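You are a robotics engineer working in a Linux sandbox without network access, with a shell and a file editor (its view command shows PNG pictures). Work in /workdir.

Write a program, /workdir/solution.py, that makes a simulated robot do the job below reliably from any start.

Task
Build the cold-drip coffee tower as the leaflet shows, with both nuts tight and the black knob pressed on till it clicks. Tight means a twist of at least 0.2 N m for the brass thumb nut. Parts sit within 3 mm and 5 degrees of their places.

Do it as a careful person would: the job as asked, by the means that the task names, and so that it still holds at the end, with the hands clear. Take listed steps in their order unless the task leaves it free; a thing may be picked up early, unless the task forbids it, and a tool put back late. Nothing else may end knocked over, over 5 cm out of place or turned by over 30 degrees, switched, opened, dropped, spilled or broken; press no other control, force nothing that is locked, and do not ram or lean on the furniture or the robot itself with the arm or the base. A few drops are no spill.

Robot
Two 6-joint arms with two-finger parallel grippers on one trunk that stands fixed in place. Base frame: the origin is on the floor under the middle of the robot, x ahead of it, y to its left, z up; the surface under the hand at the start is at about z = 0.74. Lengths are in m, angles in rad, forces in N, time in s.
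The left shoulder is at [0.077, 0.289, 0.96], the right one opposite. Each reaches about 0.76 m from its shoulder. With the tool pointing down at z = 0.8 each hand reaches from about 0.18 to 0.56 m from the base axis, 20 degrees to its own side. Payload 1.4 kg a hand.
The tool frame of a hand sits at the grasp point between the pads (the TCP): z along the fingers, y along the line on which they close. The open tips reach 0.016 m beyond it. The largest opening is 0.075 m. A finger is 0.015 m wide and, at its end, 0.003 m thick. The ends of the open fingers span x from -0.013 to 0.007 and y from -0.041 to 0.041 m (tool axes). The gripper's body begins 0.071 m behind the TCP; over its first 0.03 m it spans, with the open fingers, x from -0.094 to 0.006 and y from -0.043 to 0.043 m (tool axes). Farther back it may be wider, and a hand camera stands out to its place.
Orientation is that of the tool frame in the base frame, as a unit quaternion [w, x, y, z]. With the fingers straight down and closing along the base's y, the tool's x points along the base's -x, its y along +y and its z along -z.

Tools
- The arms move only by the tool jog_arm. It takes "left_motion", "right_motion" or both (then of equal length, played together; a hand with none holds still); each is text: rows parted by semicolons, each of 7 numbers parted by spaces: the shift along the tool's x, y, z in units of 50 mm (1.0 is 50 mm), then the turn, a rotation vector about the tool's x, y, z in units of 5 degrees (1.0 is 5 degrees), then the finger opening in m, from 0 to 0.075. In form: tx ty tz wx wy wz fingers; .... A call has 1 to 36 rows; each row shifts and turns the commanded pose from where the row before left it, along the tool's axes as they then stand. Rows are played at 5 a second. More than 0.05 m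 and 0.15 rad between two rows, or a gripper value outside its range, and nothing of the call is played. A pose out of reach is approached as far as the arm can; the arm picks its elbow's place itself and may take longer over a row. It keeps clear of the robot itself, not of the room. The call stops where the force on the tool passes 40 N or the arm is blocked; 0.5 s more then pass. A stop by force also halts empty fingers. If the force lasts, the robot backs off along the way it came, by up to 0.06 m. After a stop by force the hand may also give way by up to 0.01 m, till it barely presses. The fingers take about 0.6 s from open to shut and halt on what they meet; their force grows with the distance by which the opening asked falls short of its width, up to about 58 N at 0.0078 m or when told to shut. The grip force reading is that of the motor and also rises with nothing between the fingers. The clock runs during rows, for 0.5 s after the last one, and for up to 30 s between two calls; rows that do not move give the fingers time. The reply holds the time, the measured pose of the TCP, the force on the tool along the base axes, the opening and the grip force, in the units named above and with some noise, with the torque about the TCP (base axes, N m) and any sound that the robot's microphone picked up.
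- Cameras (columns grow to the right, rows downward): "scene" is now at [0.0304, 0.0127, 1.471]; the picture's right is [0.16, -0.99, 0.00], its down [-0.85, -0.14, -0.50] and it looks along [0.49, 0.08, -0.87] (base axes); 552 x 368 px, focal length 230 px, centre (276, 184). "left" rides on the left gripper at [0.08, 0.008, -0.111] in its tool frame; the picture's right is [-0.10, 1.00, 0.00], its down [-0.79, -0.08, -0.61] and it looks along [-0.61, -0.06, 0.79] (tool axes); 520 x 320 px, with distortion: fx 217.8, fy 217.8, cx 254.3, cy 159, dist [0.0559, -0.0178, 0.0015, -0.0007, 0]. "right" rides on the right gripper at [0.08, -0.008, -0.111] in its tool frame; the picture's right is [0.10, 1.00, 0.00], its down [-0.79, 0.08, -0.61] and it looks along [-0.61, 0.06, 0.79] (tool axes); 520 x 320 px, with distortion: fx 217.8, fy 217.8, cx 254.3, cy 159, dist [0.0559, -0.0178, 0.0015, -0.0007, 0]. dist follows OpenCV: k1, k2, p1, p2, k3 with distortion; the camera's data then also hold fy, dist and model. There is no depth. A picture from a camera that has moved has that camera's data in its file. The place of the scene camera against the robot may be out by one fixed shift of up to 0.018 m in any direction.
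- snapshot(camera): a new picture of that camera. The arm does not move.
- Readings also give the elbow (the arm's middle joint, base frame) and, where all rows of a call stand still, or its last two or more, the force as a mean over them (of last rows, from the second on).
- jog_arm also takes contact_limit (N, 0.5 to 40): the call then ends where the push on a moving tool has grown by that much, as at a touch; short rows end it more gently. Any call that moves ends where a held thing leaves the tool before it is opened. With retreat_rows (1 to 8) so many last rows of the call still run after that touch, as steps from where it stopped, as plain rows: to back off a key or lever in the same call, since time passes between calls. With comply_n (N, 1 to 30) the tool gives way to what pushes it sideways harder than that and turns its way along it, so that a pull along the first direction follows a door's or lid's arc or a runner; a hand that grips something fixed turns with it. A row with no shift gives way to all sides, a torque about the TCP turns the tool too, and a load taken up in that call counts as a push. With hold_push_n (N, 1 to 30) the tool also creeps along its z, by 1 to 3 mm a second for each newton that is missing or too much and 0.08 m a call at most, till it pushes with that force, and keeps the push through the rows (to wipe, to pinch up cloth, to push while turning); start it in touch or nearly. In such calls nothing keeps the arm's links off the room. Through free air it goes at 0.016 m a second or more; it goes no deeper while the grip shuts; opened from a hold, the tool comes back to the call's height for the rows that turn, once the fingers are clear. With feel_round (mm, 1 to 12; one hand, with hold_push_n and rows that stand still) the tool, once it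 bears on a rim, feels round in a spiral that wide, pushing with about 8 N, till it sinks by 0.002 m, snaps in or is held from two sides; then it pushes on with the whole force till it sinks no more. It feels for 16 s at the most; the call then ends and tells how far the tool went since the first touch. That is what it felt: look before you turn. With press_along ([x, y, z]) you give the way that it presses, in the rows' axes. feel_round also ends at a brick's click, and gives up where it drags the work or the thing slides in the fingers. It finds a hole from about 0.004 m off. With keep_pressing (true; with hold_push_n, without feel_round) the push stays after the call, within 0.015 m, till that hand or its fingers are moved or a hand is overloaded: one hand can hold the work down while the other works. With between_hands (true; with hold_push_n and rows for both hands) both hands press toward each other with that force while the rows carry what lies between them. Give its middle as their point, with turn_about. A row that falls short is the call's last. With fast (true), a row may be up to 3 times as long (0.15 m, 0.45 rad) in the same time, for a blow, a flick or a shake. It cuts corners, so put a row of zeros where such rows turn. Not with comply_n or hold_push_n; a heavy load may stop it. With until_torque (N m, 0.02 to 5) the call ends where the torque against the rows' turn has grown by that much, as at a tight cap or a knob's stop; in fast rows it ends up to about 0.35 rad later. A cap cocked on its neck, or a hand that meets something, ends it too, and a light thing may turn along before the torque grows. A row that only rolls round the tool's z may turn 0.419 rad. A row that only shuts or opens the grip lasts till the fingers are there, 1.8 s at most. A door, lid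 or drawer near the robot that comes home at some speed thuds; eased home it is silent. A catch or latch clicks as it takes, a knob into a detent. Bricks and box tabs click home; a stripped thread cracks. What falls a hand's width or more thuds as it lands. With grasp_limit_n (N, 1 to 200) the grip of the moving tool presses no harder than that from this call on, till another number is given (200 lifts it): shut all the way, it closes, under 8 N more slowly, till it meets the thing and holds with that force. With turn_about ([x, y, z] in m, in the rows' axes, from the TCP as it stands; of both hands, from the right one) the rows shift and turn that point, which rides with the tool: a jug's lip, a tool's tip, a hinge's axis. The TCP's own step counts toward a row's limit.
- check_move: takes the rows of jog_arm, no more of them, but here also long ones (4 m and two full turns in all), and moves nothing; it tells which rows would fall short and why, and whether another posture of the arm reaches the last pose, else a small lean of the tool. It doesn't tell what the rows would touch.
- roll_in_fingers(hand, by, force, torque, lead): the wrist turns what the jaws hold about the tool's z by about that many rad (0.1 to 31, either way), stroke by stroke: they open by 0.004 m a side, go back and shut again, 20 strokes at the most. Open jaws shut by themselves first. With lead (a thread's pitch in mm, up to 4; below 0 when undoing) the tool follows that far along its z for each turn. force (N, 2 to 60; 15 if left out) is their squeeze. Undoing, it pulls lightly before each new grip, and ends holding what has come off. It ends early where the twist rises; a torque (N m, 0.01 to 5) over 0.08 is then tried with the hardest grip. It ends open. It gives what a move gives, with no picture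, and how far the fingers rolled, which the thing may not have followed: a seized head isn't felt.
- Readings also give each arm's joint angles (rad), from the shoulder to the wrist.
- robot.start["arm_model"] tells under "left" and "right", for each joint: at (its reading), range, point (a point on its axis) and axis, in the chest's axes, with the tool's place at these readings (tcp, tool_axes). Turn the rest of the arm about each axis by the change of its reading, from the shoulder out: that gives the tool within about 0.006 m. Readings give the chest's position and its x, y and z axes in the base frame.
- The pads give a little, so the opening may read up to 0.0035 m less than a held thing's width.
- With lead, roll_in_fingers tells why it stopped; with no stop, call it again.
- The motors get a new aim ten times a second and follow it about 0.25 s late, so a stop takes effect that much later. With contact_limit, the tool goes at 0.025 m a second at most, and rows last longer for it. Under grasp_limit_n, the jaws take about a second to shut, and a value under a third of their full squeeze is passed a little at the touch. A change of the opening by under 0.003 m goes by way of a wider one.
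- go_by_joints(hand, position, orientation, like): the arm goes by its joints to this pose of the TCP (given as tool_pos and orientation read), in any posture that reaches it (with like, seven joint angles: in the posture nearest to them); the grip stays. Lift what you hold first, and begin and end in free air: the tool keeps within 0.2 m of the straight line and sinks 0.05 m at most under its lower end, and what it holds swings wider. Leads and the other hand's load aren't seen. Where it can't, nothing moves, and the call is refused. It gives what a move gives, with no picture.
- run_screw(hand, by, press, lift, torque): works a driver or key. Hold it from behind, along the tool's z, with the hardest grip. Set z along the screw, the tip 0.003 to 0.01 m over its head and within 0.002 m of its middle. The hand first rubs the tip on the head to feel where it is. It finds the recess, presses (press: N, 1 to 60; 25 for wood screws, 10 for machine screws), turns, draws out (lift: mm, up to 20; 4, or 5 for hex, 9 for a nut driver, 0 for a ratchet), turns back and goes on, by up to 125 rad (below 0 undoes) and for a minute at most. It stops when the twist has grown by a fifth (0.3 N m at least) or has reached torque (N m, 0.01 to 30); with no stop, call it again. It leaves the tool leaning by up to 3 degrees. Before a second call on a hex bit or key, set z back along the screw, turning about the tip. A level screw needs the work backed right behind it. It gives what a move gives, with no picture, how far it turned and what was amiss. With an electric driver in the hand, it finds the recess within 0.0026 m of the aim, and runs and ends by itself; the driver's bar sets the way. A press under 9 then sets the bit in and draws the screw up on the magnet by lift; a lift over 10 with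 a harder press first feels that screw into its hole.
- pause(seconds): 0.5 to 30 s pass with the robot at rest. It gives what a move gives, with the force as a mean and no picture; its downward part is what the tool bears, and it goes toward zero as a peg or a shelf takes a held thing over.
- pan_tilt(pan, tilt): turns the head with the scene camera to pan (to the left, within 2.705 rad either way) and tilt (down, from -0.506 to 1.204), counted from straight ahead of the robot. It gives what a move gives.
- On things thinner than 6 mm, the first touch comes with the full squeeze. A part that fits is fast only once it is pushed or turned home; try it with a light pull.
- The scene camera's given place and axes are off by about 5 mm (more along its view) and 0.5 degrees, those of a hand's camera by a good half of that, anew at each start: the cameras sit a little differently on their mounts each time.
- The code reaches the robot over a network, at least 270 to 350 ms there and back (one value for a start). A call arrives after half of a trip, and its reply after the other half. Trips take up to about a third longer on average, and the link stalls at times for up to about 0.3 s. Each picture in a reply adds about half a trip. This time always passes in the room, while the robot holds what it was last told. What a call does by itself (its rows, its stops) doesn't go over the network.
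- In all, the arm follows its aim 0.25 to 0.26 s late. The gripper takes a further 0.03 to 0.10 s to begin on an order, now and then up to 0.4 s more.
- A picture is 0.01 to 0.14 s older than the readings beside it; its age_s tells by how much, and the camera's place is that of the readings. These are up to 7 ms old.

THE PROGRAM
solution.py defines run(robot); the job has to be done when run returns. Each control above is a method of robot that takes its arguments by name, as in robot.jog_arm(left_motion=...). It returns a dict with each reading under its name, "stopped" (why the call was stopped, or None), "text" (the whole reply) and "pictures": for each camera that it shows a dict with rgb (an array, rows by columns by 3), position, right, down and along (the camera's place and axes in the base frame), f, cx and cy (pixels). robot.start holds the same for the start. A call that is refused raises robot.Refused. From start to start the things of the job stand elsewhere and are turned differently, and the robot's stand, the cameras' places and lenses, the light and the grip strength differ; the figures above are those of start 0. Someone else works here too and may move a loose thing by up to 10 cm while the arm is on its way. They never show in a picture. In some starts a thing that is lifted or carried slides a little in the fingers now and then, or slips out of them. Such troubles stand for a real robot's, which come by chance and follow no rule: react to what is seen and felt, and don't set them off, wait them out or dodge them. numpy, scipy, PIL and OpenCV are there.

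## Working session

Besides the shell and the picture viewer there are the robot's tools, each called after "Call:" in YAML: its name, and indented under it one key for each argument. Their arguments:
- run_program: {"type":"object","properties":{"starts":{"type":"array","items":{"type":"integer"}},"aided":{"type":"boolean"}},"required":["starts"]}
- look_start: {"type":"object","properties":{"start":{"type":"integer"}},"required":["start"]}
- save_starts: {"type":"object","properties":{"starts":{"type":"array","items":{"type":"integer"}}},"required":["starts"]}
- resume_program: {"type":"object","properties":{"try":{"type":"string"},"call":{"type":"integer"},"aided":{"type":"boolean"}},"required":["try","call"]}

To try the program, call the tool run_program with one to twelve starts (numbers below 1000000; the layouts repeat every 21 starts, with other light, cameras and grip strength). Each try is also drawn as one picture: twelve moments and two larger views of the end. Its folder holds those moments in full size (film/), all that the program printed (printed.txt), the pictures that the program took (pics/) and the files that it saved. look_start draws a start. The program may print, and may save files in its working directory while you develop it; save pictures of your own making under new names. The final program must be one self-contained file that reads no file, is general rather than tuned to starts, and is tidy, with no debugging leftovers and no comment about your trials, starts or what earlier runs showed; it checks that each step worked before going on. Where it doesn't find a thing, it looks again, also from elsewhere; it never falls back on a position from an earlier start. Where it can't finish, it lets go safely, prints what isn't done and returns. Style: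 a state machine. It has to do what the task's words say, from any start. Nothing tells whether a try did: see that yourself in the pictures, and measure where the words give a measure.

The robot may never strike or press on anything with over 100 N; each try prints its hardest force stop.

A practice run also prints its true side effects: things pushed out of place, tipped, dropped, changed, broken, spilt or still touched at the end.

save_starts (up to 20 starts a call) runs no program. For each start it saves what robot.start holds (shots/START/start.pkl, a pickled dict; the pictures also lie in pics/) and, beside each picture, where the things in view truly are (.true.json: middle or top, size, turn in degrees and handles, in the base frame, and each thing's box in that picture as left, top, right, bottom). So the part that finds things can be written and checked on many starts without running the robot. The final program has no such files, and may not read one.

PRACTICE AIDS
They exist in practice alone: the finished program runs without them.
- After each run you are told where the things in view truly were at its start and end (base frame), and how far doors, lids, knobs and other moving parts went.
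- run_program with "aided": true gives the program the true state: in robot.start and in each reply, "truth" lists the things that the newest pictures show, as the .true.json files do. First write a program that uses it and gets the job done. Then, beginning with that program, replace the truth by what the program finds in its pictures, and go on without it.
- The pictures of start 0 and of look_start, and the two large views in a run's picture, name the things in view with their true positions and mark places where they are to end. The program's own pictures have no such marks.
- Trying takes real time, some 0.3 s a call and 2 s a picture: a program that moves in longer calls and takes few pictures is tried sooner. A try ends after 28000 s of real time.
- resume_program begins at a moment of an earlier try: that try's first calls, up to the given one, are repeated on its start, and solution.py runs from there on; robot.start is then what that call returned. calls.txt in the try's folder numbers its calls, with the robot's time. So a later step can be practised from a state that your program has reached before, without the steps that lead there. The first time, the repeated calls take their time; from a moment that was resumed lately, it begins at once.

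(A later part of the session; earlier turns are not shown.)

```bash
cd /workdir; sed -n 305,350p src/k_build.py; cat src/j_eyes.py
```

```text
        """Brings the part near its seat, looks how it lies in the fingers, and takes it over the seat."""
        arm, hover = self.arm, self.job.clear + HOVER
        self.suit()
        rest = self.go(arm, self.carrying(hover), short_of=0.012)
        self.watch(*rest[::len(rest.p) // 3 + 1])
        self.world.loosen(self.body, SLIDE)
        self.look()
        note("carry", self.eyes.fit(self.body), self.offset() / MM, self.body.pose.p / MM, self.world.pose(self.body).tilt / DEG)
        self.suit()
        if way(arm.tool, self.carrying(hover)) > 0.008:
            self.go(arm, self.carrying(hover))
            self.world.loosen(self.body, SLIDE)
        self.entered, self.pecks = False, 0
        return self.align

    def align(self):
        """Sets the wrist so that a dip of the shoulder alone takes the part through the mouth of its seat."""
        arm, job = self.arm, self.job
        for _ in range(2):
            arm.glide(self.carrying(job.entry + 0.005), pace=0.004)
            self.look()
            if way(arm.tool, self.carrying(self.offset()[2])) < 0.007 and norm(self.offset()[:2]) < 0.003:
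                break
            self.suit()
        aside = turn(2, 2.4 * self.pecks)[:, 0] * 0.0008 * max(self.pecks - 1, 0) ** 0.6
        for _ in range(8):
            swing = None if self.body.round else wrap(self.seat().yaw - self.world.pose(self.body).yaw, np.pi)
            steps = arm.trim(self.point, job.entry * UP - self.offset() + aside, swing)
            dip = jacobian(arm.hand, arm.q, self.point)[2, 1]
            height = -steps[1] * dip
            note("align", self.eyes.fit(self.body), self.offset() / MM, self.world.pose(self.body).tilt / DEG, steps / MM,
                 self.world.doubt(self.body, self.base, self.point) / MM)
            steps[1] = 0 if 0.002 < height < 0.008 else (0.004 - height) / dip
            steps[abs(steps) < [0, 0, 0, 0.0025, 0.0028, 0.006]] = 0
            if not steps.any():
                break
            arm.drive([arm.q + steps])
        return self.enter

    def enter(self):
        """Dips the part into the mouth of its seat; where it lands on the rim instead, it is aimed anew."""
        arm, job = self.arm, self.job
        dip = jacobian(arm.hand, arm.q, self.point)[2, 1]
        step = (job.entry - 0.004 - self.offset()[2]) / dip * np.eye(6)[1]
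        arm.press(arm.q + np.outer(np.arange(1, 6) / 5, step), self.point, [0, 0, 0], rest=1)
        note("enter", self.offset() / MM - [0, 0, job.entry / MM], arm.reading("wrist_force"))


# ---------------------------------------------------------------- keeping track of the table

IN_HAND = np.array([0.0015, 0.0003, 0.0015, 0.012, 0.05, 0.012])
SLIDE = np.array([0.001, 0, 0.001, 0.004, 0.025, 0.004])


def fit_of(sightings):
    weights = [min(len(s.X), 60) for s in sightings]
    return np.dot(weights, [s.fit for s in sightings]) / (sum(weights) + 3)


class Eyes:
    """Takes pictures and keeps the world's parts in line with them."""

    def __init__(self, robot, world):
        self.robot, self.world = robot, world
        self.views, self.seen, self.moved = [], {}, []

    def picture(self, camera):
        return self.world.view(camera, self.robot.snapshot(camera=camera)["pictures"][camera])

    def study(self, views, only=None):
        self.seen = {body: seen for body, seen in self.seen.items() if only and body not in only}
        for view in views:
            for body, sighting in self.world.see(view, only).items():
                self.seen.setdefault(body, []).append(sighting)

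    def fit(self, *bodies):
        """How well the best of the pictures that show the bodies agrees with them; None if none shows them."""
        fits = []
        for view in self.views:
            seen = [s for body in bodies for s in self.seen.get(body, []) if s.view is view]
            if any(len(s.X) >= 25 and s.share > 0.3 for s in seen):
                fits.append(fit_of(seen))
        return max(fits, default=None)

    def amiss(self, *bodies):
        fit = self.fit(*bodies)
        return fit is not None and fit < (0.38 if len(bodies) == 1 else 0.5)

    def look(self, *cameras):
        """Takes pictures, and seeks what they do not show at its place."""
        self.views = [self.picture(camera) for camera in cameras]
        self.study(self.views)
        for body in self.world.present():
            if not isinstance(body.parent, Body) and self.amiss(*self.world.family(body)):
                before = self.world.pose(body)
                note("amiss", body.kind, self.fit(*self.world.family(body)))
                if self.refit(body) or body.parent is None and self.refind(body):
                    note("MOVED", body.kind, (self.world.pose(body).p - before.p) / MM, self.fit(*self.world.family(body)))
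                    if norm(self.world.pose(body).p - before.p) > 0.004 or body.has_heading:
                        self.moved.append(body)

    def attempt(self, body, change):
        """Keeps a change to the body only if the pictures then show it well, and better than before."""
        family = self.world.family(body)
        saved, seen, before = self.world.save(), dict(self.seen), self.fit(*family) or 0
        if change():
            self.study(self.views, family)
            if (self.fit(*family) or 0) > max(0.53, before + 0.1):
                return True
        self.world.restore(saved)
        self.seen = seen
        return False

    def refit(self, body):
        if body.parent in SIDE:
            sigma = 7 * SLIDE
        elif body.parent is None:
            sigma = spread(0.007, 0, 0, 0.1 * body.has_heading)
        else:
            sigma = spread(0.004, 0, 0, 0) if body.built else spread(0.003, 0.004, 0.1, 0)
        return self.attempt(body, lambda: self.world.loosen(body, sigma) or True)

    def refind(self, body):
        near = norm(grid_points(0) - self.world.pose(body).p) < 0.13

        def seek():
            body.known = False
            return Finder(self.world, self.views).find(body, lying(body.pose), near)
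        return self.attempt(body, seek)

    def seek(self, views, first):
        """Seeks all parts whose place is unknown; at first none has fallen over, and the table is unknown too."""
        finder = Finder(self.world, views)
        if first:
            self.world.table = finder.table()
        for body in self.world.bodies:
            if not body.known:
                finder.find(body, not first)
```

```bash
cd /workdir; cat src/h_arm.py; cat dev/harness.py; cat dev/x.py; cat dev/build.py; cat dev/t5.py
```

```text
# ---------------------------------------------------------------- driving an arm

STIFFNESS = np.array([80.0, 80, 80, 10, 10, 10])
LEAD = np.array([0, 0, 0, 0.7, 0.7, 0.7])
OPEN = 0.075


class Friction:
    """Learns for each joint the middle and the half width of the band in which its aim does not move it."""

    def __init__(self, hand):
        self.hand, self.x = hand, np.c_[[0, -2, -3, -1, 0, 0], [8, 18, 16, 15, 13.5, 13.5]] * 1e-3
        self.P = np.tile(np.diag([0.004, 0.002]) ** 2, (6, 1, 1))

    def drag(self, q):
        """The band of the shoulder and of the elbow widens with the weight that they bear."""
        return np.array([1, 0.33, 0.42, 1, 1, 1]) + np.array([0, 0.12, 0.115, 0, 0, 0]) * abs(gravity_torque(self.hand, q))

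    def aim(self, q, sense=0):
        return q + self.x[:, 0] + sense * self.drag(q) * self.x[:, 1]

    def forget(self, middle):
        self.P[:, 0, 0] += np.square(middle)
        self.P[:, 1, 1] += np.square(middle / 5)

    def learn(self, q, sense, short):
        """Takes in how far the joints stopped short after going in this sense."""
        H = np.c_[abs(sense), sense * self.drag(q)]
        PH = np.einsum("nij,nj->ni", self.P, H)
        gain = PH / ((H * PH).sum(1, keepdims=True) + 0.0027 ** 2)
        self.x += gain * np.clip(short, -0.02, 0.02)[:, None]
        self.P -= gain[:, :, None] * PH[:, None, :]


class Arm:
    """Takes one arm through true poses of its tool, aiming each joint ahead by what its friction holds back."""

    def __init__(self, robot, world, hand):
        self.robot, self.world, self.hand = robot, world, hand
        self.command, self.friction = self.q, Friction(hand)
        self.opening, self.reply, self.heard = OPEN, robot.start, ""

    @property
    def q(self):
        return self.world.arms[self.hand].q

    @property
    def tool(self):
        return self.world.tool(self.hand)

    @property
    def width(self):
        return self.world.arms[self.hand].opening

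    @property
    def held(self):
        return next((body for body in self.world.present() if body.parent == self.hand), None)

    @property
    def gripping(self):
        """Whether something halts the fingers short of the opening asked."""
        return abs(self.width - self.opening) > 0.0035

    def reading(self, name):
        return np.array(self.reply[f"{self.hand}_{name}"])

    def shape(self, opening=None):
        return Hand(self.world, self.hand, self.width if opening is None else opening, self.held)

    def play(self, aims, opening=None, **options):
        """Sends joint aims as rows, after first setting a new opening with the joints at ease.

        Tells whether they ran to their end, which only a torque or a touch asked for may prevent.
        """
        rows, openings = [], [self.opening] * len(aims)
        if opening is not None:
            aims, openings = [self.friction.aim(self.q)] * 2 + aims, [self.opening] + [opening] * (len(aims) + 1)
        for aim_, opening in zip(aims, openings):
            before, after = forward(self.hand, self.command), forward(self.hand, aim_)
            count = int(max(norm(after.p - before.p) / 0.048, norm(rotvec(before.R.T @ after.R)) / 0.145)) + 1
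            for pose in blend(before, after, np.arange(1, count + 1) / count):
                step = before.inverse() @ pose
                rows.append(" ".join(f"{x:.6f}" for x in (*step.p / 0.05, *rotvec(step.R) / (5 * DEG), opening)))
                before = pose
            self.command = aim_
        self.opening = openings[-1]
        for first in range(0, len(rows), 36):
            self.reply = self.robot.jog_arm(**{self.hand + "_motion": ";".join(rows[first:first + 36])}, **options)
            self.world.read(self.reply)
            self.heard += self.reply["text"]
            if self.reply["stopped"]:
                self.command = self.q
                if "left the tool" in self.reply["stopped"]:
                    raise Trouble(f"the {self.hand} hand has lost its hold")
                if "until_torque" in options or "contact_limit" in options:
                    return False
                raise Blocked(f"the {self.hand} arm {self.reply['stopped']}")
            if "out of reach" in self.reply["text"]:
                self.anchor()
                raise Trouble(f"the {self.hand} arm fell short")
            if self.held and self.opening == GRIPS[self.held.kind].shut and not self.gripping:
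                raise Trouble(f"the {self.held.kind} has left the fingers")
        return True

    def anchor(self):
        """Sets the commanded pose outright, since rows only add to it."""
        self.command = self.q
        tool = forward(self.hand, self.q)
        try:
            self.reply = self.robot.go_by_joints(
                hand=self.hand, position=tool.p.tolist(), like=np.insert(self.q, 2, 0).tolist(),
                orientation=np.roll(Rotation.from_matrix(tool.R).as_quat(), 1).tolist())
        except self.robot.Refused:
            return
        self.world.read(self.reply)

    def aims(self, path):
        """Aims that draw the joints along a path of readings, and the sense in which each joint went last."""
        path = np.asarray(path)
        path = path + LEAD * np.diff(path, axis=0, append=path[-1:])
        at, sense, out = self.q, np.zeros(6), []
        for q in path:
            moves = (abs(q - at) > 0.0012) | ((q - at) * sense > 0)
            sense, at = np.where(moves, np.sign(q - at), sense), np.where(moves, q, at)
            out.append(self.friction.aim(at, sense))
        return out, sense, at

    def drive(self, path, opening=None):
        """Follows joint readings through free air, one a row, and leaves the joints at ease."""
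        self.friction.forget(0.0006 + 0.008 * min(norm(path[-1] - self.q), 0.8))
        aims, sense, end = self.aims(path)
        self.play(aims + [aims[-1]] * 2 + [self.friction.aim(end)], opening)
        note("DRIVE", self.hand, self.held and self.held.kind, *sense.astype(int), *(aims[-1] - self.q) / MM, *(end - self.q) / MM, *self.q)
        if way(forward(self.hand, end), forward(self.hand, self.q)) > 0.018:
            raise Blocked(f"the {self.hand} arm is held back")
        self.friction.learn(self.q, sense, end - self.q)

    def press(self, path, point, force, rest=3, **options):
        """Follows joint readings while a force at a point builds up."""
        aims, load = self.aims(path)[0], self.load(point, force)
        return self.play([aim_ + load * min((i + 1) / 3, 1) for i, aim_ in enumerate(aims + aims[-1:] * rest)], **options)

    def load(self, point, force, torque=(0, 0, 0)):
        """The joints' offsets that exert a force at a point and a torque."""
        return jacobian(self.hand, self.q, point).T @ np.r_[force, torque] / STIFFNESS

    def readings(self, poses):
        path = self.world.readings_for(self.hand, poses)
        if joint_room(path).min() < -0.1:
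            raise Trouble(f"the {self.hand} arm cannot reach that far")
        return path

    def line(self, *poses, pace=0.006):
        """Joint readings along straight ways through the poses, pace metres apart."""
        corners = [self.tool, *poses]
        return self.readings(join([blend(a, b, np.linspace(0, 1, int(way(a, b) / pace) + 2)[1:])
                                   for a, b in zip(corners, corners[1:])]))

    def glide(self, *poses, pace=0.006):
        self.drive(self.line(*poses, pace=pace))

    def trim(self, point, shift, swing=None):
        """Steps of the shoulder and the wrist alone that shift a point, and perhaps swing the tool about the vertical."""
        joints, rows = ([1, 3, 4], [0, 1, 2]) if swing is None else ([1, 3, 4, 5], [0, 1, 2, 5])
        J, steps = jacobian(self.hand, self.q, point)[np.ix_(rows, joints)], np.zeros(6)
        steps[joints] = np.linalg.solve(J.T @ J + 1e-4 * np.eye(len(joints)), J.T @ np.r_[shift, swing or 0][:len(rows)])
        return steps

    def visit(self, goal):
        """Goes to the pose if there is ample room at it and a route to it; tells whether it did."""
        return Room(self.world, self.hand).gap(stack([goal]), self.shape())[0] > 0.015 and bool(self.travel(goal))

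    def travel(self, goal, short_of=0.0):
        """Goes to the pose by a clear route, slowing down at corners and where it is narrow.

        It halts where the clearance falls below short_of for good, and gives the poses that are left;
        None if there is no route.
        """
        room, hand = Room(self.world, self.hand), self.shape()
        corners = room.route(self.tool, goal, hand)
        if corners is None:
            return None
        rows = []
        for a, b in zip(corners, corners[1:]):
            shares = np.linspace(0, 1, int(way(a, b) / 0.005) + 2)
            gap = room.gap(blend(a, b, shares), hand)
            gap = np.min([np.roll(np.pad(gap, 3, "edge"), shift)[3:-3] for shift in range(-3, 4)], 0)
            pace = np.minimum(np.clip(1.1 * gap, 0.006, 0.03), 0.008 + 0.6 * way(a, b) * np.minimum(shares, 1 - shares))
            time = np.r_[0, np.cumsum(np.diff(shares) * way(a, b) / pace[1:])]
            rows.append(blend(a, b, np.interp(np.linspace(0, time[-1], int(time[-1]) + 2)[1:], time, shares)))
        rows = join(rows)
        last = max(np.nonzero(room.gap(rows, hand) >= short_of)[0], default=0) if short_of else len(rows.p) - 1
        self.drive(self.readings(rows[:last + 1]))
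        return rows[last:]

    def fingers(self, opening, force=None):
        """Sets the opening with the joints at ease."""
        options = {} if force is None else {"grasp_limit_n": force}
        self.play([], opening, **options)
        for _ in range(2):
            if force is None and abs(self.width - opening) > 0.0006:
                self.play([self.command] * 2)
        if force is None and self.width < opening - 0.0025 < OPEN - 0.0025:
            self.play([], self.width - 0.001)


import pickle, time, traceback, os, sys
np.set_printoptions(precision=1, suppress=True, linewidth=200)
class Tap:
    def __init__(s, robot):
        s.r, s.start, s.Refused, s.calls, s.time, s.rec = robot, robot.start, robot.Refused, 0, 0, [('start', {}, robot.start)]
    def __getattr__(s, name):
        f = getattr(s.r, name)
        def g(**kw):
            r = f(**kw); s.calls += 1; s.time = r.get('time', s.time)
            s.rec.append((name, kw, {k: v for k, v in r.items() if k != 'pictures'}))
            if 'text' in r and name != 'snapshot':
                odd = [l for l in r['text'].split('\n') if not l.startswith(('left_', 'right_', 'time', 'chest', 'head', 'left joints', 'right joints'))]
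                odd = [l for l in odd if not l.startswith(('stops so far', 'stopped in'))]
                if odd: note('REPLY', odd)
            return r
        return g
TAP = None
def note(*words):
    f = lambda w: '%.2f' % w if isinstance(w, (float, np.floating)) else str(w)
    with open('drive.txt' if words[0] == 'DRIVE' else 'log.txt', 'a') as out: out.write('%d %.0f ' % (TAP.calls, TAP.time) + ' '.join(map(f, words)) + '\n')
_see = World.see
def see(w, v, only=None):
    res = _see(w, v, only)
    if only: return res
    dots = {}
    for b, s in res.items(): dots[(b.kind, b.slot)] = (v.project(w.pose(b).outward(s.X)).astype(np.float32), s.fit)
    os.makedirs('see', exist_ok=True)
    pickle.dump((v.camera, cv2.imencode('.png', v.rgb)[1], dots), open('see/%04d_%s.pkl' % (v.number, v.camera), 'wb'))
    return res
World.see = see
_view = World.view
def view(w, camera, picture):
    v = _view(w, camera, picture); v.number = TAP.calls; v.picture = picture; return v
World.view = view
def dump(b, state):
    e = b.eyes; keep = b.robot, e.views, e.seen; b.robot = e.robot = None; e.views, e.seen = [], {}
    for a in b.arms.values(): a.robot = None; a.reply = {k: v for k, v in a.reply.items() if k not in ('pictures', 'truth')}
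    os.makedirs('state', exist_ok=True)
    import io
    class P(pickle.Pickler):
        def persistent_id(s, o):
            if isinstance(o, type) and o.__name__ in globals() and globals()[o.__name__] is o and o.__module__ == __name__: return ('c', o.__name__)
            if isinstance(o, list) and o and hasattr(o[0], 'solid'):
                for k, v in SHAPES.items():
                    if v is o: return ('s', k)
            if isinstance(o, Grip): return ('g', next(k for k, v in GRIPS.items() if v is o)) if o in GRIPS.values() else None
    P(open('state/%04d_%s.pkl' % (TAP.calls, state), 'wb')).dump(b)
    b.robot, e.views, e.seen = keep; e.robot = b.robot
    for a in b.arms.values(): a.robot = b.robot
def load(path, robot):
    class U(pickle.Unpickler):
        def persistent_load(s, i): return {'c': globals(), 's': SHAPES, 'g': GRIPS}[i[0]][i[1]]
    b = U(open(path, 'rb')).load(); b.robot = b.eyes.robot = robot
    for a in b.arms.values(): a.robot = robot
    for a in b.world.arms.values():
        f = Joints('left' if a is b.world.arms['left'] else 'right')
        for x, y in zip(a.fingers + [a.palm], f.fingers + [f.palm]): x.pieces = y.pieces
    for job, new in zip(b.jobs, leaflet_jobs()): job.__dict__.update({**new.__dict__, **{k: v for k, v in job.__dict__.items() if k not in ('place', 'entry', 'grip', 'host')}})
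    return b
def begin(robot):
    global TAP
    TAP = Tap(robot)
    if RESUME:
        import glob
        path = sorted(glob.glob('/workdir/runs/%s/state/%04d_%s.pkl' % RESUME))[0]; TAP.calls = RESUME[1]
        b = load(path, TAP); return b, getattr(b, path[:-4].split('/')[-1][5:])
    b = Builder(TAP); return b, b.survey
def run(robot):
    b, state = begin(robot); t = time.time()
    try:
        state = PREPARE(b) or state
        while state:
            if state.__name__ != 'wind' or b.strokes % 6 == 0: dump(b, state.__name__)
            if UNTIL(b, state.__name__): break
            state = b.step(state) if hasattr(b, 'step') else state()
    except Exception:
        dump(b, 'failed'); note(traceback.format_exc()); print(traceback.format_exc().split('\n')[-2][:200])
    finally:
        note('END real %.0f cpu %.0f' % (time.time() - t, time.process_time())); pickle.dump(TAP.rec[1:], open('rec.pkl', 'wb'))
RESUME = None
UNTIL = lambda b, state: False
PREPARE = lambda b: None
import glob,sys
def source(upto='z'):
    return ''.join(open(f).read() for f in sorted(glob.glob('/workdir/src/[a-z]_*.py')) if f.split('/')[-1][0]<=upto)
def lib(upto='z'):
    open('/workdir/dev/S.py','w').write(source(upto))
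if __name__=='__main__':
    lib()
    if len(sys.argv)>1:
        open('/workdir/solution.py','w').write(source()+''.join(open(f).read() for f in sys.argv[1:] if f!='-'))
from viz import *
import sys,t3
def world(s):
    w=pickle.load(open(f'../tmp/w{s}.pkl','rb'));fresh=World(data.survey(s)[0][2])
    for h in SIDE: w.arms[h].fingers,w.arms[h].palm=fresh.arms[h].fingers,fresh.arms[h].palm
    for b in w.bodies: b.pieces=SHAPES[b.kind];b.decoys=[]
    return w
if __name__=='__main__':
  for s in map(int,sys.argv[1:]):
    w=world(s);base=w.of_kind('base')[0];out=[];t=time.time()
    for job in leaflet_jobs():
        seat=w.pose(base)@Pose(job.place);C=[b for b in w.of_kind(job.kind) if not b.built]
        for k in range(5):
            p=best_plan(w,job,seat,C,[])
            if p is None or not p.job.spot: break
            out.append('[%s %s%d %.1f/%.1f %s]'%(p.body.kind,p.hand[0],round(p.pitch/DEG),p.take_cost,p.cost,(p.job.spot.p[:2]/MM).round()));w.put(p.body,None,p.job.spot,spread(1e-3,1e-3,.01,.01))
        b=p.body if p else C[0];w.put(b,base,Pose(job.place),spread(1e-3,1e-3,.01,.01));b.built=True
        if p is None or p.take_cost>2 or p.cost>7 or job.kind=='knob': out.append(job.kind[:4]+(':%s%d %.1f/%.1f'%(p.hand[0],round(p.pitch/DEG),p.take_cost,p.cost) if p else ':NONE'))
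    print(s,'%.0fs'%(time.time()-t),' '.join(out),flush=True)
```

```bash
cd /workdir; cat src/i_plan.py
```

```text
# ---------------------------------------------------------------- what goes where, and how it is held

class Grip:
    """How a kind of part is held, in mm: its width there, and the height of the fingertips or of the pads' middle.

    The fingertips may land on the tower while the part is still short of its seat by drop.
    """

    def __init__(self, width, tips=None, pads=None, pitches=(-10, 45), force=20, lift=25, drop=0, inside=False):
        self.width, self.tips, self.pads, self.force = width * MM, tips, pads, force
        self.pitches = np.arange(pitches[0], pitches[1] + 1, 5) * DEG
        self.lift, self.drop, self.inside = lift * MM, drop * MM, inside
        self.opening = 0.004 if inside else min(self.width + 0.016, OPEN)
        self.release = self.width if inside else self.width + 0.001
        self.shut = self.width + 0.02 if inside else 0

    def tool(self, pitch):
        """The tool's pose in the part's frame."""
        R = aim(0, pitch)
        if self.pads:
            return Pose(MM * (self.pads * UP - R @ [0, 0, 5]), R)
        across = 1.75 + 3.5 * np.sin(pitch)
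        sunk = max((7.5 - across) * np.sin(pitch), (-4 - across) * np.sin(pitch))
        return Pose(MM * ((self.tips + sunk) * UP - R @ [across, 0, 16]), R)


GRIPS = {
    "cork": Grip(59.6, tips=3.5, drop=1.5, pitches=(-20, 60)), "carafe": Grip(58, pads=44, pitches=(0, 60)),
    "funnel": Grip(57.6, tips=5.5, drop=0.5, pitches=(-20, 60)),
    "pillar": Grip(17.6, pads=77, pitches=(20, 80), force=30, lift=55), "shelf": Grip(30, tips=1.5, inside=True),
    "collar": Grip(49.6, tips=7, drop=1), "amber": Grip(52, pads=52, pitches=(0, 70)), "filter": Grip(12, tips=33),
    "dish": Grip(51.6, tips=5, drop=0.5, pitches=(-10, 50)), "nut": Grip(26, tips=3.5, pitches=(15, 50)),
    "flask": Grip(58, pads=63, pitches=(0, 70)), "needle": Grip(11.2, pads=86, pitches=(25, 80), lift=40),
    "lid": Grip(58, tips=4.5, drop=1), "knob": Grip(23.3, pads=20, pitches=(15, 60), force=40),
}
ANY_PITCH = np.arange(-45, 101, 5) * DEG
YAWS = np.arange(-180, 180, 6) * DEG
HOVER = 0.016
FAIR = 4
NUT_SPAN = 0.048


class Job:
    """One part's place in the base's frame, in mm.

    The part is above the tower from clear above that place on, goes into a narrow mouth at entry above it,
    and has some play in the part that hosts it. A job with a spot only sets a part aside there.
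    """

    def __init__(self, name, kind, x=0, z=0, entry=0, host=None, play=0, clear=0, spot=None):
        self.name, self.kind, self.host, self.spot = name, kind, host, spot
        self.place, self.entry, self.play, self.grip = np.array([x, 0, z]) * MM, entry * MM, play * MM, GRIPS[kind]
        self.clear = max(clear, entry) * MM
        self.body, self.plan, self.done, self.doubtful, self.visits = None, None, False, False, 0
        self.fast = bool(spot) or kind not in ("nut", "knob")


def leaflet_jobs():
    def on_rods(name, kind, z):
        return [Job(f"{name} {n}", kind, x, z, ROD_TOP - z) for n, x in ((1, -ROD_X), (2, ROD_X))]

    return [Job("cork mat", "cork", 0, 18, 5), Job("carafe", "carafe", 0, 28, play=5),
            Job("funnel lid", "funnel", 0, 79.5, 6, "carafe", 1.5), *on_rods("lower pillar", "pillar", 18),
            Job("lower shelf", "shelf", 0, 108, 126), Job("lower collar", "collar", 0, 110, 8, "lower shelf"),
            Job("amber cylinder", "amber", 0, 110, 16, "lower collar", 1),
            Job("filter disc", "filter", 0, 130, 45.5, "amber cylinder", 1),
            Job("drip dish", "dish", 0, 170, 5.5, "amber cylinder", 1), *on_rods("upper pillar", "pillar", 118),
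            Job("upper shelf", "shelf", 0, 208, 26), *on_rods("nut", "nut", 218),
            Job("upper collar", "collar", 0, 210, 8, "upper shelf"),
            Job("water flask", "flask", 0, 210, 16, "upper collar", 1),
            Job("needle", "needle", 0, 205, 25, "water flask", clear=82.5), Job("wooden lid", "lid", 0, 282, 28, "needle"),
            Job("knob", "knob", 0, 296, 14, "needle")]


def height_of(body, pose=Pose()):
    return max(top_of(piece, pose) for piece in body.pieces if piece.solid)


def half_width(piece):
    return piece.radius if isinstance(piece, Turned) else piece.bound


def radius_of(body):
    return max(map(half_width, body.pieces))


def lowest_tip(tool):
    return tool.outward(np.array(FINGER_SECTIONS[0]) * MM)[:, 2].min()


def clearing_height(body, pose, tool):
    """How far the tool rises from its hold until the fingertips are well above the part."""
    return height_of(body, pose) - lowest_tip(tool) + 0.012


def stance(pose):
    """A part's frame without any turn about its own axis; upright unless the part lies on its side."""
    return Pose(pose.p, rot(unit(np.cross(UP, pose.R[:, 2])) * pose.tilt * lying(pose)))


class Take:
    """A hand and its hold on a part, with the cost of taking the part so at each heading of the tool."""

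    def __init__(self, body, hand, pitch, hold, yaws, costs):
        self.body, self.hand, self.pitch, self.hold, self.yaws, self.costs = body, hand, pitch, hold, yaws, costs


class Plan:
    """A job with the take that serves it, and the tool's headings where it takes the part and where it leaves it.

    The tool makes up for a share (righting) of the part's tilt in the fingers, and can swing both ways by sweep.
    """

    def __init__(self, job, take, take_yaw, leave_yaw, sweep, take_cost, cost):
        self.job, self.body, self.hand, self.pitch, self.hold = job, take.body, take.hand, take.pitch, take.hold
        self.take_yaw, self.leave_yaw, self.sweep, self.take_cost, self.cost = take_yaw, leave_yaw, sweep, take_cost, cost
        self.righting, self.origin = 1, None

    def tool(self, frame, yaw):
        return frame @ Pose(R=turn(2, yaw)) @ self.hold


def least_gap(room, tools, hand, shifts, gap, landing=False):
    """Lessens each gap that is still open to the least one at these shifts of the tool."""
    gap = gap.copy()
    for shift in shifts:
        live = gap > 0
        if live.any():
            gap[live] = np.minimum(gap[live], room.gap(tools.shifted(shift)[live], hand, landing))
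    return gap


def way_out_gap(room, tools, hand, gap):
    """The same for the best of some straight ways up and back from each pose."""
    back, best = np.cross(tools.R[..., 1], -UP), 0 * gap - 1
    for rise in (np.pi / 2, 0.9, 0.1):
        along = np.cos(rise) * back + np.sin(rise) * UP
        wanted = np.where(best < np.minimum(gap, 0.012), gap, -1)
        first = least_gap(room, tools, hand, [0.035 * along, 0.07 * along], wanted)
        out = room.gap(tools.shifted(0.07 * along), hand) >= 0.02 if (first > 0).any() else False
        rest = least_gap(room, tools, hand, [0.1 * along, 0.13 * along], np.where(out, -1, first))
        best = np.maximum(best, np.where(out, first, rest))
    return best


def column_costs(room, tools, stages, allowance=0.0, leeway=0.05):
    """For each tool pose, the cost of going straight up and then away; stages are (hand's shape, heights, landing).

    The allowance is taken off each gap, and the joints should keep some leeway from their stops.
    """
    gap, play = np.full(len(tools.p), WIDE), np.ones(len(tools.p))
    for _, heights, _ in stages:
        for height in (min(heights), max(heights)):
            play = np.minimum(play, joint_room(room.world.readings_for(room.hand, tools.shifted(height * UP))))
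    gap[play <= JOINT_MARGIN] = -1
    for hand, heights, landing in stages:
        gap = least_gap(room, tools, hand, np.outer(heights, UP), gap, landing)
    gap = way_out_gap(room, tools.shifted(heights[-1] * UP), hand, gap) - allowance
    q = room.world.readings_for(room.hand, tools)
    cost = (0.009 / (np.maximum(gap, 0) + 0.002)) ** 2 + (leeway / np.maximum(play, 0.01)) ** 2
    cost += 0.1 * (q[:, 4] - np.pi / 2) ** 2 + 0.05 * q[:, 5] ** 2 + 0.15 * q[:, 5] ** 4
    return np.where(gap > 0, cost, np.inf)


def steps_up(height):
    return np.linspace(0, height, int(height / 0.02) + 2)


def holds(frame, grip, pitch):
    """Holds with the headings that they allow: any on an upright part, else along it with the tips off the table."""
    if not lying(frame):
        return [(grip.tool(pitch), YAWS)]
    found = []
    for yaw in np.arctan2(frame.R[1, 2], frame.R[0, 2]) + np.array([0, np.pi]):
        turned = frame @ Pose(R=turn(2, yaw))
        tool = turned @ grip.tool(pitch)
        if tool.R[2, 2] < -0.3:
            tool = tool.shifted(max(TABLE_Z + 0.002 - lowest_tip(tool), 0) * UP)
            found.append((turned.inverse() @ tool, np.array([yaw])))
    return found


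def takes(world, body, pitches):
    """The ways in which either hand can take the body."""
    grip, frame, found = GRIPS[body.kind], stance(world.pose(body)), []
    for hand in SIDE:
        room, empty = Room(world, hand, [body], alone=True), Hand(world, hand, grip.opening)
        for pitch in pitches:
            for hold, yaws in holds(frame, grip, pitch):
                tools = frame @ Pose(R=turn(2, yaws)) @ hold
                clear, full = clearing_height(body, frame, tools[0]), Hand(world, hand, grip.width, body, hold.inverse())
                costs = column_costs(room, tools, [(empty, steps_up(clear), True), (full, [grip.lift], False),
                                                   (empty, [clear], False)])
                if np.isfinite(costs).any():
                    found.append(Take(body, hand, pitch, hold, yaws, costs))
    return found


def leave_costs(world, take, job, seat, yaws):
    """The costs of setting the part down at these headings. Only square to the rods do the fingers slide between them."""
    tools = Pose(seat.p + job.grip.drop * UP, turn(2, yaws)) @ take.hold
    top = max(job.clear + HOVER, clearing_height(take.body, Pose(), take.hold))
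    askew = abs(wrap(yaws - seat.yaw - np.pi / 2, np.pi)) > 2 * DEG
    return column_costs(Room(world, take.hand, [take.body], alone=True), tools,
                        [(Hand(world, take.hand, job.grip.release), steps_up(top), True)], 2 * MM * askew, 0.14)


def free_sweep(world, take, point, yaws):
    """How far the tool can swing both ways about the vertical through the point, from each heading."""
    tools = Pose(point, turn(2, yaws)) @ take.hold
    q = world.readings_for(take.hand, tools)
    free = (joint_room(q) > 0.15) & (abs(q[:, 4] - np.pi / 2) < 1.15)
    free &= Room(world, take.hand, alone=True).gap(tools, Hand(world, take.hand, NUT_SPAN), landing=True) > 0.006
    apart = abs(wrap(yaws[:, None] - yaws[~free]))
    return np.maximum(apart.min(1) - (yaws[1] - yaws[0]), 0)


def plans(world, job, seat, options):
    """Those of the takes that can also set their part on the seat."""
    found = []
    for take in options:
        if take.body.round:
            best = np.full(len(YAWS), take.costs.argmin())
            starts, costs, ends = take.yaws[best], take.costs[best], wrap(YAWS + seat.yaw)
        else:
            starts, costs = np.tile(take.yaws, 2), np.tile(take.costs, 2)
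            ends = starts + wrap(seat.yaw - world.pose(take.body).yaw, np.pi) + np.repeat([0, np.pi], len(take.yaws))
        leave, sweep = leave_costs(world, take, job, seat, ends), 0 * ends
        if job.kind == "nut" and not job.spot:
            sweep = free_sweep(world, take, seat.p + job.entry * UP, ends)
            leave = np.where(sweep > 0.5, leave + 8 / np.maximum(sweep, 0.5), np.inf)
        total = costs + 0.4 * leave + 0.8 * (take.pitch - 0.2) ** 2
        i = total.argmin()
        if np.isfinite(total[i]):
            found.append(Plan(job, take, starts[i], ends[i], sweep[i], costs[i], total[i]))
    return found


def free_spots(world, body):
    """A few places on the table with much room around them, near the body and within easy reach."""
    X = grid_points(0.004)[::5, ::5].reshape(-1, 3)
    room = world.table.inside(X)
    for _, piece, pose in world.pieces([other for other in world.present() if other is not body]):
        room = np.minimum(room, np.min([piece.distance(pose.inward(X + height * UP)) for height in (0, 0.04)], 0))
    room -= radius_of(body)
    reach = np.min([norm((X - shoulder(hand))[:, :2]) for hand in SIDE], 0)
    merit = np.minimum(room, 0.05) - 0.05 * norm(X - world.pose(body).p) - 0.3 * np.maximum(abs(reach - 0.35) - 0.06, 0)
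    merit[(room < 0.015) | (X[:, 0] < 0.27) | (norm(X - world.pose(body).p) < 0.04)] = -1
    spots = []
    while len(spots) < 5 and merit.max() > -1:
        spots.append(X[merit.argmax()])
        merit[norm(X - spots[-1]) < 0.08] = -1
    return [standing(x, y, 0 if body.round else world.pose(body).yaw) for x, y, _ in spots]


def aside_plans(world, body, options, origin=None):
    """For some free spots, the best plan that sets the body upright there; the needle stands in its socket."""
    if body.kind == "needle":
        spots, entry = [world.pose(rack) @ IN_SOCKET for rack in world.of_kind("rack")], 25
    else:
        spots, entry = free_spots(world, body) + [origin] * bool(origin), 0
    options = sorted(options, key=lambda take: take.costs.min())[:8]
    found = [plans(world, Job(f"{body.kind} aside", body.kind, entry=entry, spot=spot), spot, options) for spot in spots]
    return [min(some, key=lambda plan: plan.cost) for some in found if some]


def blockers(world, body):
    """The fewest loose neighbours that have to go before the body can be taken with ease."""
    def easy():
        return any(take.costs.min() < FAIR for take in takes(world, body, ANY_PITCH))

    def apart(other):
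        return norm(world.pose(other).p - world.pose(body).p)

    near = [other for other in world.present() if other.parent is None and other.kind in GRIPS and 0 < apart(other) < 0.17]
    for other in near:
        other.known = False
    needed = []
    if easy():
        for other in sorted(near, key=apart, reverse=True):
            other.known = True
            if not easy():
                other.known = False
                needed.append(other)
    for other in near:
        other.known = True
    return needed[::-1]


def best_plan(world, job, seat, parts, failed):
    """The cheapest plan for the job; where the part is hard to take, one that first sets it or a neighbour aside."""
    def direct(body):
        return plans(world, job, seat, takes(world, body, job.grip.pitches))

    def cost(plan):
        alike = [other for other in failed if (other.body, other.hand) == (plan.body, plan.hand)]
        return plan.cost + sum(3 / (1 + ((plan.pitch - other.pitch) / 0.2) ** 2) for other in alike)

    def hard():
        return not any(plan.take_cost < FAIR for plan in found)

    found = [plan for body in parts for plan in direct(body)]
    for body in parts if hard() else ():
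        for plan in aside_plans(world, body, takes(world, body, ANY_PITCH)):
            saved = world.save()
            body.parent, body.pose = None, plan.job.spot
            plan.cost += 2 + min((onward.cost for onward in direct(body)), default=np.inf)
            world.restore(saved)
            found += [plan] * bool(np.isfinite(plan.cost))
    for other in blockers(world, parts[0]) if hard() else ():
        clearing = [plan for plan in aside_plans(world, other, takes(world, other, ANY_PITCH))
                    if plan.take_cost < FAIR and norm(plan.job.spot.p - world.pose(parts[0]).p) > 0.13]
        if clearing:
            return min(clearing, key=cost)
    return min(found, key=cost, default=None)


def lookout(world, hand, tool):
    """A free pose well above this one, from which the hand's camera sees what is about."""
    back = np.cross(tool.R[:, 1], -UP)
    poses = tool.shifted(np.array([length * (np.cos(rise) * back + np.sin(rise) * UP)
                                   for length in (0.09, 0.07, 0.12, 0.05, 0.03, 0) for rise in (1.57, 1.1, 0.6)]))
    return poses[np.minimum(Room(world, hand).gap(poses, Hand(world, hand, OPEN)), 0.015).argmax()]


def watching_poses(world, hand, points, worker_ways, elsewhere):
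    """Poses from which this hand's camera sees the points from the side, clear of the other hand's work, best first."""
    worker = OTHER[hand]
    target, lens = points.mean(0), world.mount(hand)
    distance, pitch, yaw = (a.ravel() for a in np.meshgrid((0.25, 0.3, 0.36, 0.44), np.arange(10, 71, 15) * DEG, YAWS[::2]))
    sight = aim(yaw, pitch + 30 * DEG)[..., 2]
    tools = Pose(target - distance[:, None] * sight - aim(yaw, pitch) @ lens.p, aim(yaw, pitch))
    own = unit((target - (worker_ways[0] @ world.mount(worker)).p)[:2])
    merit = (0.1 + (sight[:, 0] * own[1] - sight[:, 1] * own[0]) ** 2) / distance ** 1.5
    if elsewhere:
        merit *= np.minimum(norm((tools @ lens).p - world.camera_pose(hand).p) / 0.2, 1) ** 3
    now, ahead = world.posture(), []
    for tool in worker_ways:
        world.set_posture({worker: (world.readings_for(worker, tool), world.arms[worker].opening)})
        ahead.append(world.robot_pieces(worker))
    world.set_posture(now)
    room = Room(world, hand, extra=sum(ahead, []))
    merit *= np.minimum(tools.p[:, 2], (tools @ lens).p[:, 2]) > TABLE_Z + 0.115
    merit[merit > 0] *= room.gap(tools[merit > 0], Hand(world, hand, OPEN)) > 0.022
    covers = ahead[0] + world.pieces([body for body in world.present() if body.parent != worker])
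    best = [i for i in np.argsort(-merit)[:25] if merit[i] > 0]
    for i in best:
        eye = (tools[i] @ lens).p
        merit[i] *= 0.05 + 1 - hidden(points + 0.035 * unit(eye - points), eye, covers).mean()
    return [tools[i] for i in sorted(best, key=lambda i: -merit[i])]
```

```bash
cd /workdir; cat src/e_world.py
```

```text
# ---------------------------------------------------------------- the estimate of robot and parts

ORIGIN = np.array([0.4, 0.1, 0.85])
Q_MIDDLE = np.array([0.3, 0.2, 1.9, 0.7, 1.57, 0.0])
LOCAL_ERROR = 1.0e-3
ARM_SPREAD = np.concatenate([
    [0.035] * 6,                                # zero of each joint
    [0.005] * 6,                                # sag for each N m of load
    [0.006] * 6,                                # scale of each joint
    [0.002, 0.001, 0.001, 0.001, 0.002, 0.002],  # play
    [LOCAL_ERROR] * 6,                          # what is left, alike in nearby postures
    [0.004] * 3, [0.008, 0.008, 0.001],         # the arm's foot
    [0.0025] * 3, [0.004] * 3])                 # the camera's mount
ARM_SIZE = len(ARM_SPREAD)
LOCAL, FOOT, MOUNT = slice(24, 30), slice(30, 36), slice(36, 42)
SCENE_SPREAD = [0.012] * 3 + [0.008] * 3
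BODY_SLOTS = 24


def spread(flat, height, tilt, yaw):
    return np.array([flat, flat, height, tilt, tilt, yaw])


def twist_map(R, point):
    """Turns a shift and a turn about point, both along the axes R, into a twist about ORIGIN."""
    return np.block([[R, np.cross(point - ORIGIN, R.T).T], [np.zeros((3, 3)), R]])


class Body:
    """A part with its pose in the frame of its parent: the room (None), another body or a hand."""

    def __init__(self, kind, pieces, slot=None, parent=None, pose=Pose()):
        self.kind, self.pieces, self.slot, self.parent, self.pose = kind, pieces, slot, parent, pose
        self.known, self.built, self.decoys, self.lost_at = slot is None, False, [], None
        self.round = kind not in ("base", "shelf", "rack", "leaflet")

    @property
    def has_heading(self):
        return not self.round or lying(self.pose)


class Joints:
    """One arm's newest readings."""

    def __init__(self, hand):
        self.q, self.play, self.opening, self.mount = None, np.zeros(6), 0.075, None
        self.fingers = [Body("finger", finger_pieces(side, "slider" if side == SIDE[hand] else "plain"), parent=hand)
                        for side in (1, -1)]
        self.palm = Body("palm", hand_pieces(hand), parent=hand)

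    def set_opening(self, opening):
        self.opening = opening
        for side, finger in zip((1, -1), self.fingers):
            finger.pose = Pose((0, side * opening / 2, 0))


class Sighting:
    """The visible outline of one body in one view."""

    def __init__(self, world, view, body):
        self.body, self.view = body, view
        pose = world.pose(body)
        X, tangent, normal = view.outline(body.pieces, pose)
        placed = pose.outward(X + 3e-4 * normal)
        keep = view.shows(placed)
        keep[keep] = ~view.hidden(placed[keep], world.seen_through(body, view))
        self.X, self.tangent = X[keep], tangent[keep]
        self.share = keep.mean() if len(keep) else 0
        self.fit = 0.0

    def place(self, world):
        pose = world.pose(self.body)
        X = pose.outward(self.X)
        self.uv, self.normal = self.view.project(X), self.view.normals(X, self.tangent @ pose.R.T)
        J = self.view.pixel_jacobian(X)
        self.motion = np.concatenate([J, np.cross((X - ORIGIN)[:, None], J)], 2)
        return self

    def relate(self, world):
        """Adds how body and camera move against each other with each entry of the state."""
        self.relative = world.twist(self.body) - world.camera_twist(self.view)
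        return self.place(world)

    def measure(self, reach):
        """Information on the twist between body and camera, less what a slightly wrong shape could explain."""
        offset, clear = self.view.nearest_edge(self.uv, self.normal, reach)
        self.fit = float(np.mean(np.minimum(1.5 * clear, 1) * np.exp(-0.5 * (offset / 0.8) ** 2)))
        weight = clear / (1 + (offset / (0.6 * reach)) ** 2) ** 2 / 0.5 ** 2
        rows = np.einsum("ni,nij->nj", self.normal, self.motion)
        outward = np.sign(((self.uv - self.uv.mean(0)) * self.normal).sum(1))
        rows = np.c_[rows, 0.12 * self.normal, 0.2 * outward, 0.12 * MM * rows[:, :3]]
        A, b = rows.T @ (rows * weight[:, None]), rows.T @ (weight * offset)
        gain = A[:6, 6:] @ np.linalg.inv(A[6:, 6:] + np.eye(6))
        return A[:6, :6] - gain @ A[6:, :6], b[:6] - gain @ b[6:]


class World:
    """An iterated Kalman filter over both arms' errors, the cameras' mounts and the poses of the parts."""

    def __init__(self, start):
        self.rng = np.random.default_rng(0)
        self.offset = {"left": 0, "right": ARM_SIZE, "scene": 2 * ARM_SIZE}
        self.x = np.zeros(2 * ARM_SIZE + 6)
        self.P = np.diag(np.r_[ARM_SPREAD, ARM_SPREAD, SCENE_SPREAD, np.full(6 * BODY_SLOTS, 1e-6)] ** 2)
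        self.bodies, self.table = [], None
        self.arms = {hand: Joints(hand) for hand in SIDE}
        self.read(start)
        for hand, arm in self.arms.items():
            arm.mount = forward(hand, arm.q).inverse() @ View(hand, start["pictures"][hand]).given

    # -- readings

    def read(self, reply):
        for hand, arm in self.arms.items():
            q = np.delete(reply[hand + "_joint angles"], 2)
            tool = forward(hand, q)
            J = jacobian(hand, q, tool.p)[:3]
            miss = np.array(reply[hand + "_tool_pos"]) - tool.p
            self.move_joints(hand, q + J.T @ np.linalg.solve(J @ J.T + 0.01 * np.eye(3), miss))
            arm.set_opening(reply[hand + "_opening"])

    def move_joints(self, hand, q):
        arm = self.arms[hand]
        step = 0 * q if arm.q is None else q - arm.q
        arm.q, arm.play = q, np.clip(arm.play + step / 0.003, -1, 1)
        way = norm(step)
        self.fade(hand, np.exp(-way / 0.4 - min(way, 0.01) * 5))

    def fade(self, hand, keep):
        """Lets the arm's local error forget its past."""
        i = np.arange(ARM_SIZE)[LOCAL] + self.offset[hand]
        self.x[i] *= keep
        self.P[i] *= keep
        self.P[:, i] *= keep
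        self.P[i, i] += (1 - keep ** 2) * LOCAL_ERROR ** 2

    # -- poses

    def errors(self, hand):
        return self.x[self.offset[hand]:self.offset[hand] + ARM_SIZE]

    def joint_terms(self, hand, q):
        return np.stack([1 + 0 * q, gravity_torque(hand, q), q - Q_MIDDLE, self.arms[hand].play + 0 * q, 1 + 0 * q], -2)

    def joint_error(self, hand, q):
        return (self.joint_terms(hand, q) * self.errors(hand)[:30].reshape(5, 6)).sum(-2)

    def foot(self, hand):
        shift, R = self.errors(hand)[FOOT][:3], rot(self.errors(hand)[FOOT][3:])
        return Pose(shoulder(hand) + shift - R @ shoulder(hand), R)

    def tool(self, hand, q=None):
        """Where the tool truly is at these readings."""
        q = self.arms[hand].q if q is None else q
        return self.foot(hand) @ forward(hand, q + self.joint_error(hand, q))

    def readings_for(self, hand, tool):
        """The joint readings at which the tool is truly at this pose."""
        true = inverse(hand, self.foot(hand).inverse() @ tool)
        return true - self.joint_error(hand, true - self.errors(hand)[:6])

    def pose(self, frame):
        if frame is None:
            return Pose()
        return self.tool(frame) if isinstance(frame, str) else self.pose(frame.parent) @ frame.pose

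    def twist(self, frame):
        """How the frame moves with each entry of the state."""
        if frame is None:
            return np.zeros((6, len(self.P)))
        if isinstance(frame, str):
            T, q, at = self.twist(None), self.arms[frame].q, self.offset[frame]
            T[:, at:at + 30] = np.hstack([jacobian(frame, q + self.joint_error(frame, q), ORIGIN) * term
                                          for term in self.joint_terms(frame, q)])
            T[:, at + 30:at + 36] = twist_map(np.eye(3), shoulder(frame))
            return T
        T = self.twist(frame.parent)
        if frame.slot is not None:
            T[:, frame.slot:frame.slot + 6] = twist_map(self.pose(frame.parent).R, self.pose(frame).p)
        return T

    def camera_pose(self, camera, given=None):
        if camera == "scene":
            return Pose(given.p + self.x[-6:-3], rot(self.x[-3:]) @ given.R)
        return self.tool(camera) @ self.mount(camera)

    def mount(self, hand):
        error, nominal = self.errors(hand)[MOUNT], self.arms[hand].mount
        return Pose(nominal.p + error[:3], rot(error[3:]) @ nominal.R)

    def camera_twist(self, view):
        scene = view.camera == "scene"
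        T, at = self.twist(None if scene else view.camera), self.offset[view.camera] + (0 if scene else MOUNT.start)
        T[:, at:at + 6] = twist_map(np.eye(3) if scene else self.tool(view.camera).R, view.pose.p)
        return T

    def doubt(self, body, other, point):
        """Standard deviations along the room's axes of a point on one frame against another frame."""
        rows = np.c_[np.eye(3), np.cross(np.eye(3), point - ORIGIN).T] @ (self.twist(body) - self.twist(other))
        return np.sqrt(np.diag(rows @ self.P @ rows.T))

    # -- parts

    def add(self, kind):
        self.bodies.append(Body(kind, SHAPES[kind], len(self.x) + 6 * len(self.bodies)))
        return self.bodies[-1]

    def put(self, body, parent, pose, sigma):
        """Forgets where the body was and starts it anew."""
        body.parent, body.pose, body.known = parent, pose, True
        i = slice(body.slot, body.slot + 6)
        self.P[i] = self.P[:, i] = 0
        self.P[i, i] = np.diag(np.square(sigma))

    def loosen(self, body, sigma):
        """Allows for the body having moved by about sigma."""
        i = np.arange(body.slot, body.slot + 6)
        self.P[i, i] += np.square(sigma)

    def save(self):
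        return self.x.copy(), self.P.copy(), [(body.parent, body.pose, body.known) for body in self.bodies]

    def restore(self, saved):
        self.x, self.P = saved[0].copy(), saved[1].copy()
        for body, state in zip(self.bodies, saved[2]):
            body.parent, body.pose, body.known = state

    def of_kind(self, kind):
        return [body for body in self.bodies if body.kind == kind]

    def present(self):
        return [body for body in self.bodies
                if body.known and (not isinstance(body.parent, Body) or body.parent.known)]

    def family(self, body):
        return [body] + [other for other in self.bodies if other.parent is body and other.known]

    def seen_through(self, body, view):
        """The bodies that do not cover this one."""
        if body.kind == "finger":
            return [*self.arms[view.camera].fingers, self.arms[view.camera].palm]
        glass = {"filter": "amber", "needle": "flask"}.get(body.kind)
        return [] if body.built else self.of_kind(glass)

    def robot_pieces(self, hand):
        arm = self.arms[hand]
        out = [(hand, Limb(*limb), self.foot(hand)) for limb in arm_limbs(hand, arm.q + self.joint_error(hand, arm.q))]
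        return out + self.pieces(arm.fingers + [arm.palm])

    def pieces(self, bodies):
        poses = [self.pose(body) for body in bodies]
        return [(body, piece, pose) for body, pose in zip(bodies, poses) for piece in body.pieces if piece.solid]

    def stage(self, view):
        """Gives the view its camera's pose and all that can cover something in it."""
        view.pose = self.camera_pose(view.camera, view.given)
        view.occluders = [(None, PLATE, Pose())] + self.pieces(self.present())
        for hand in SIDE:
            pieces = self.robot_pieces(hand)
            view.occluders += [entry for entry in pieces if hand != view.camera or not isinstance(entry[1], Limb)]

    def restage(self, view):
        """The same for a view that was taken before the arms last moved."""
        now = self.posture()
        self.set_posture(view.posture)
        self.stage(view)
        self.set_posture(now)

    def posture(self):
        return {hand: (arm.q, arm.opening) for hand, arm in self.arms.items()}

    def set_posture(self, posture):
        for hand, (q, opening) in posture.items():
            self.arms[hand].q = q
            self.arms[hand].set_opening(opening)

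    def view(self, camera, picture):
        """A view of a new picture, whose camera data give the joints more finely than the readings do."""
        view = View(camera, picture)
        if camera in SIDE:
            self.move_joints(camera, inverse(camera, view.given @ self.arms[camera].mount.inverse()))
        view.posture = self.posture()
        return view

    # -- fitting a picture

    def nudge(self, step, view):
        self.x += step[:len(self.x)]
        for body in self.bodies:
            own = step[body.slot:body.slot + 6]
            body.pose = Pose(body.pose.p + own[:3], rot(own[3:]) @ body.pose.R)
        view.pose = self.camera_pose(view.camera, view.given)

    def sightings(self, view, only=None):
        self.stage(view)
        bodies = only or self.present() + self.bare_fingers(view.camera)
        found = [Sighting(self, view, body) for body in bodies if self.in_front(view, body)]
        return [sighting for sighting in found if len(sighting.X) >= 10]

    def bare_fingers(self, camera):
        """The fingers show where the camera sits on the hand, when they are well open and empty."""
        bare = camera in SIDE and self.arms[camera].opening > 0.06 and all(b.parent != camera for b in self.bodies)
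        return self.arms[camera].fingers if bare else []

    def in_front(self, view, body):
        x, y, z = view.pose.inward(self.pose(body).p)
        room = 0.25 if body.kind in ("base", "leaflet") else 0.12
        return z > -room / 2 and abs(x) < 1.3 * z + 1.5 * room and abs(y) < 0.9 * z + 1.5 * room

    def search(self, view, sightings, root):
        """Tries many states along the directions that blur these outlines most.

        root is a square root of the covariance. Returns the best step, and root without those directions.
        """
        for sighting in sightings:
            sighting.relate(self)
        count = sum(len(sighting.X) for sighting in sightings)
        every = count // 350 + 1
        motion = np.vstack([s.motion[::every].reshape(-1, 6) @ (s.relative @ root) for s in sightings])
        _, size, ways = np.linalg.svd(motion, full_matrices=False)
        size = size / np.sqrt(len(motion) / 2)
        if size[0] < 0.9:
            return np.zeros(len(root)), root
        ways = ways[:min(7, (size > 0.5).sum())]
        size, motion = size[:len(ways)], (motion @ ways.T).astype(np.float32)
        uv, normal = (np.vstack([getattr(s, name)[::every] for s in sightings]) for name in ("uv", "normal"))
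        best, width = np.zeros((1, len(ways))), np.ones(len(ways))
        for blur in (4.0, 2.0, 2.0, 1.0, 1.0)[0 if size[0] > 6 else 1 if size[0] > 2 else 3:]:
            tries = best[self.rng.integers(len(best), size=900)] + self.rng.normal(size=(900, len(ways))) * width
            tries = np.vstack([best, tries])
            moved = uv.astype(np.float32) + (tries.astype(np.float32) @ motion.T).reshape(len(tries), -1, 2)
            score = 60 * view.edge_support(moved, normal, blur).mean(1) - 0.5 * (tries ** 2).sum(1)
            best, width = tries[np.argsort(-score)[:12]], np.minimum(0.6 * width, 0.9 * blur / size)
        return root @ ways.T @ best[0], root - root @ ways.T @ ways

    def see(self, view, only=None):
        """Corrects the state by one picture, and tells for each body in sight how well its outline fits."""
        total, root = np.zeros(len(self.P)), np.linalg.cholesky(self.P + 1e-13 * np.eye(len(self.P)))
        sightings = self.sightings(view, only)
        groups = [[s for s in sightings if s.body.kind == "finger"],
                  [s for s in sightings if s.body.kind != "finger" and s.body.parent not in SIDE]]
        for group in groups + [[s] for s in sorted(sightings, key=lambda s: -len(s.X)) if len(s.X) >= 20]:
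            if group:
                step, root = self.search(view, group, root)
                self.nudge(step, view)
                total += step
        if total.any():
            sightings = self.sightings(view, only)
        for reach, least in ((1.6, 0), (1.2, 0), (1.0, 0.3), (1.0, 0.4)):
            A, b = np.zeros_like(self.P), np.zeros(len(self.P))
            for sighting in sightings:
                sighting.relate(self)
                information, pull = sighting.measure(reach)
                if sighting.fit >= least:
                    A += sighting.relative.T @ information @ sighting.relative
                    b += sighting.relative.T @ pull
            posterior = np.linalg.solve(np.eye(len(A)) + self.P @ A, self.P)
            step = posterior @ (b + A @ total) - total
            self.nudge(step, view)
            total += step
        self.P = (posterior + posterior.T) / 2
        self.stage(view)
        return {sighting.body: sighting for sighting in sightings}
```

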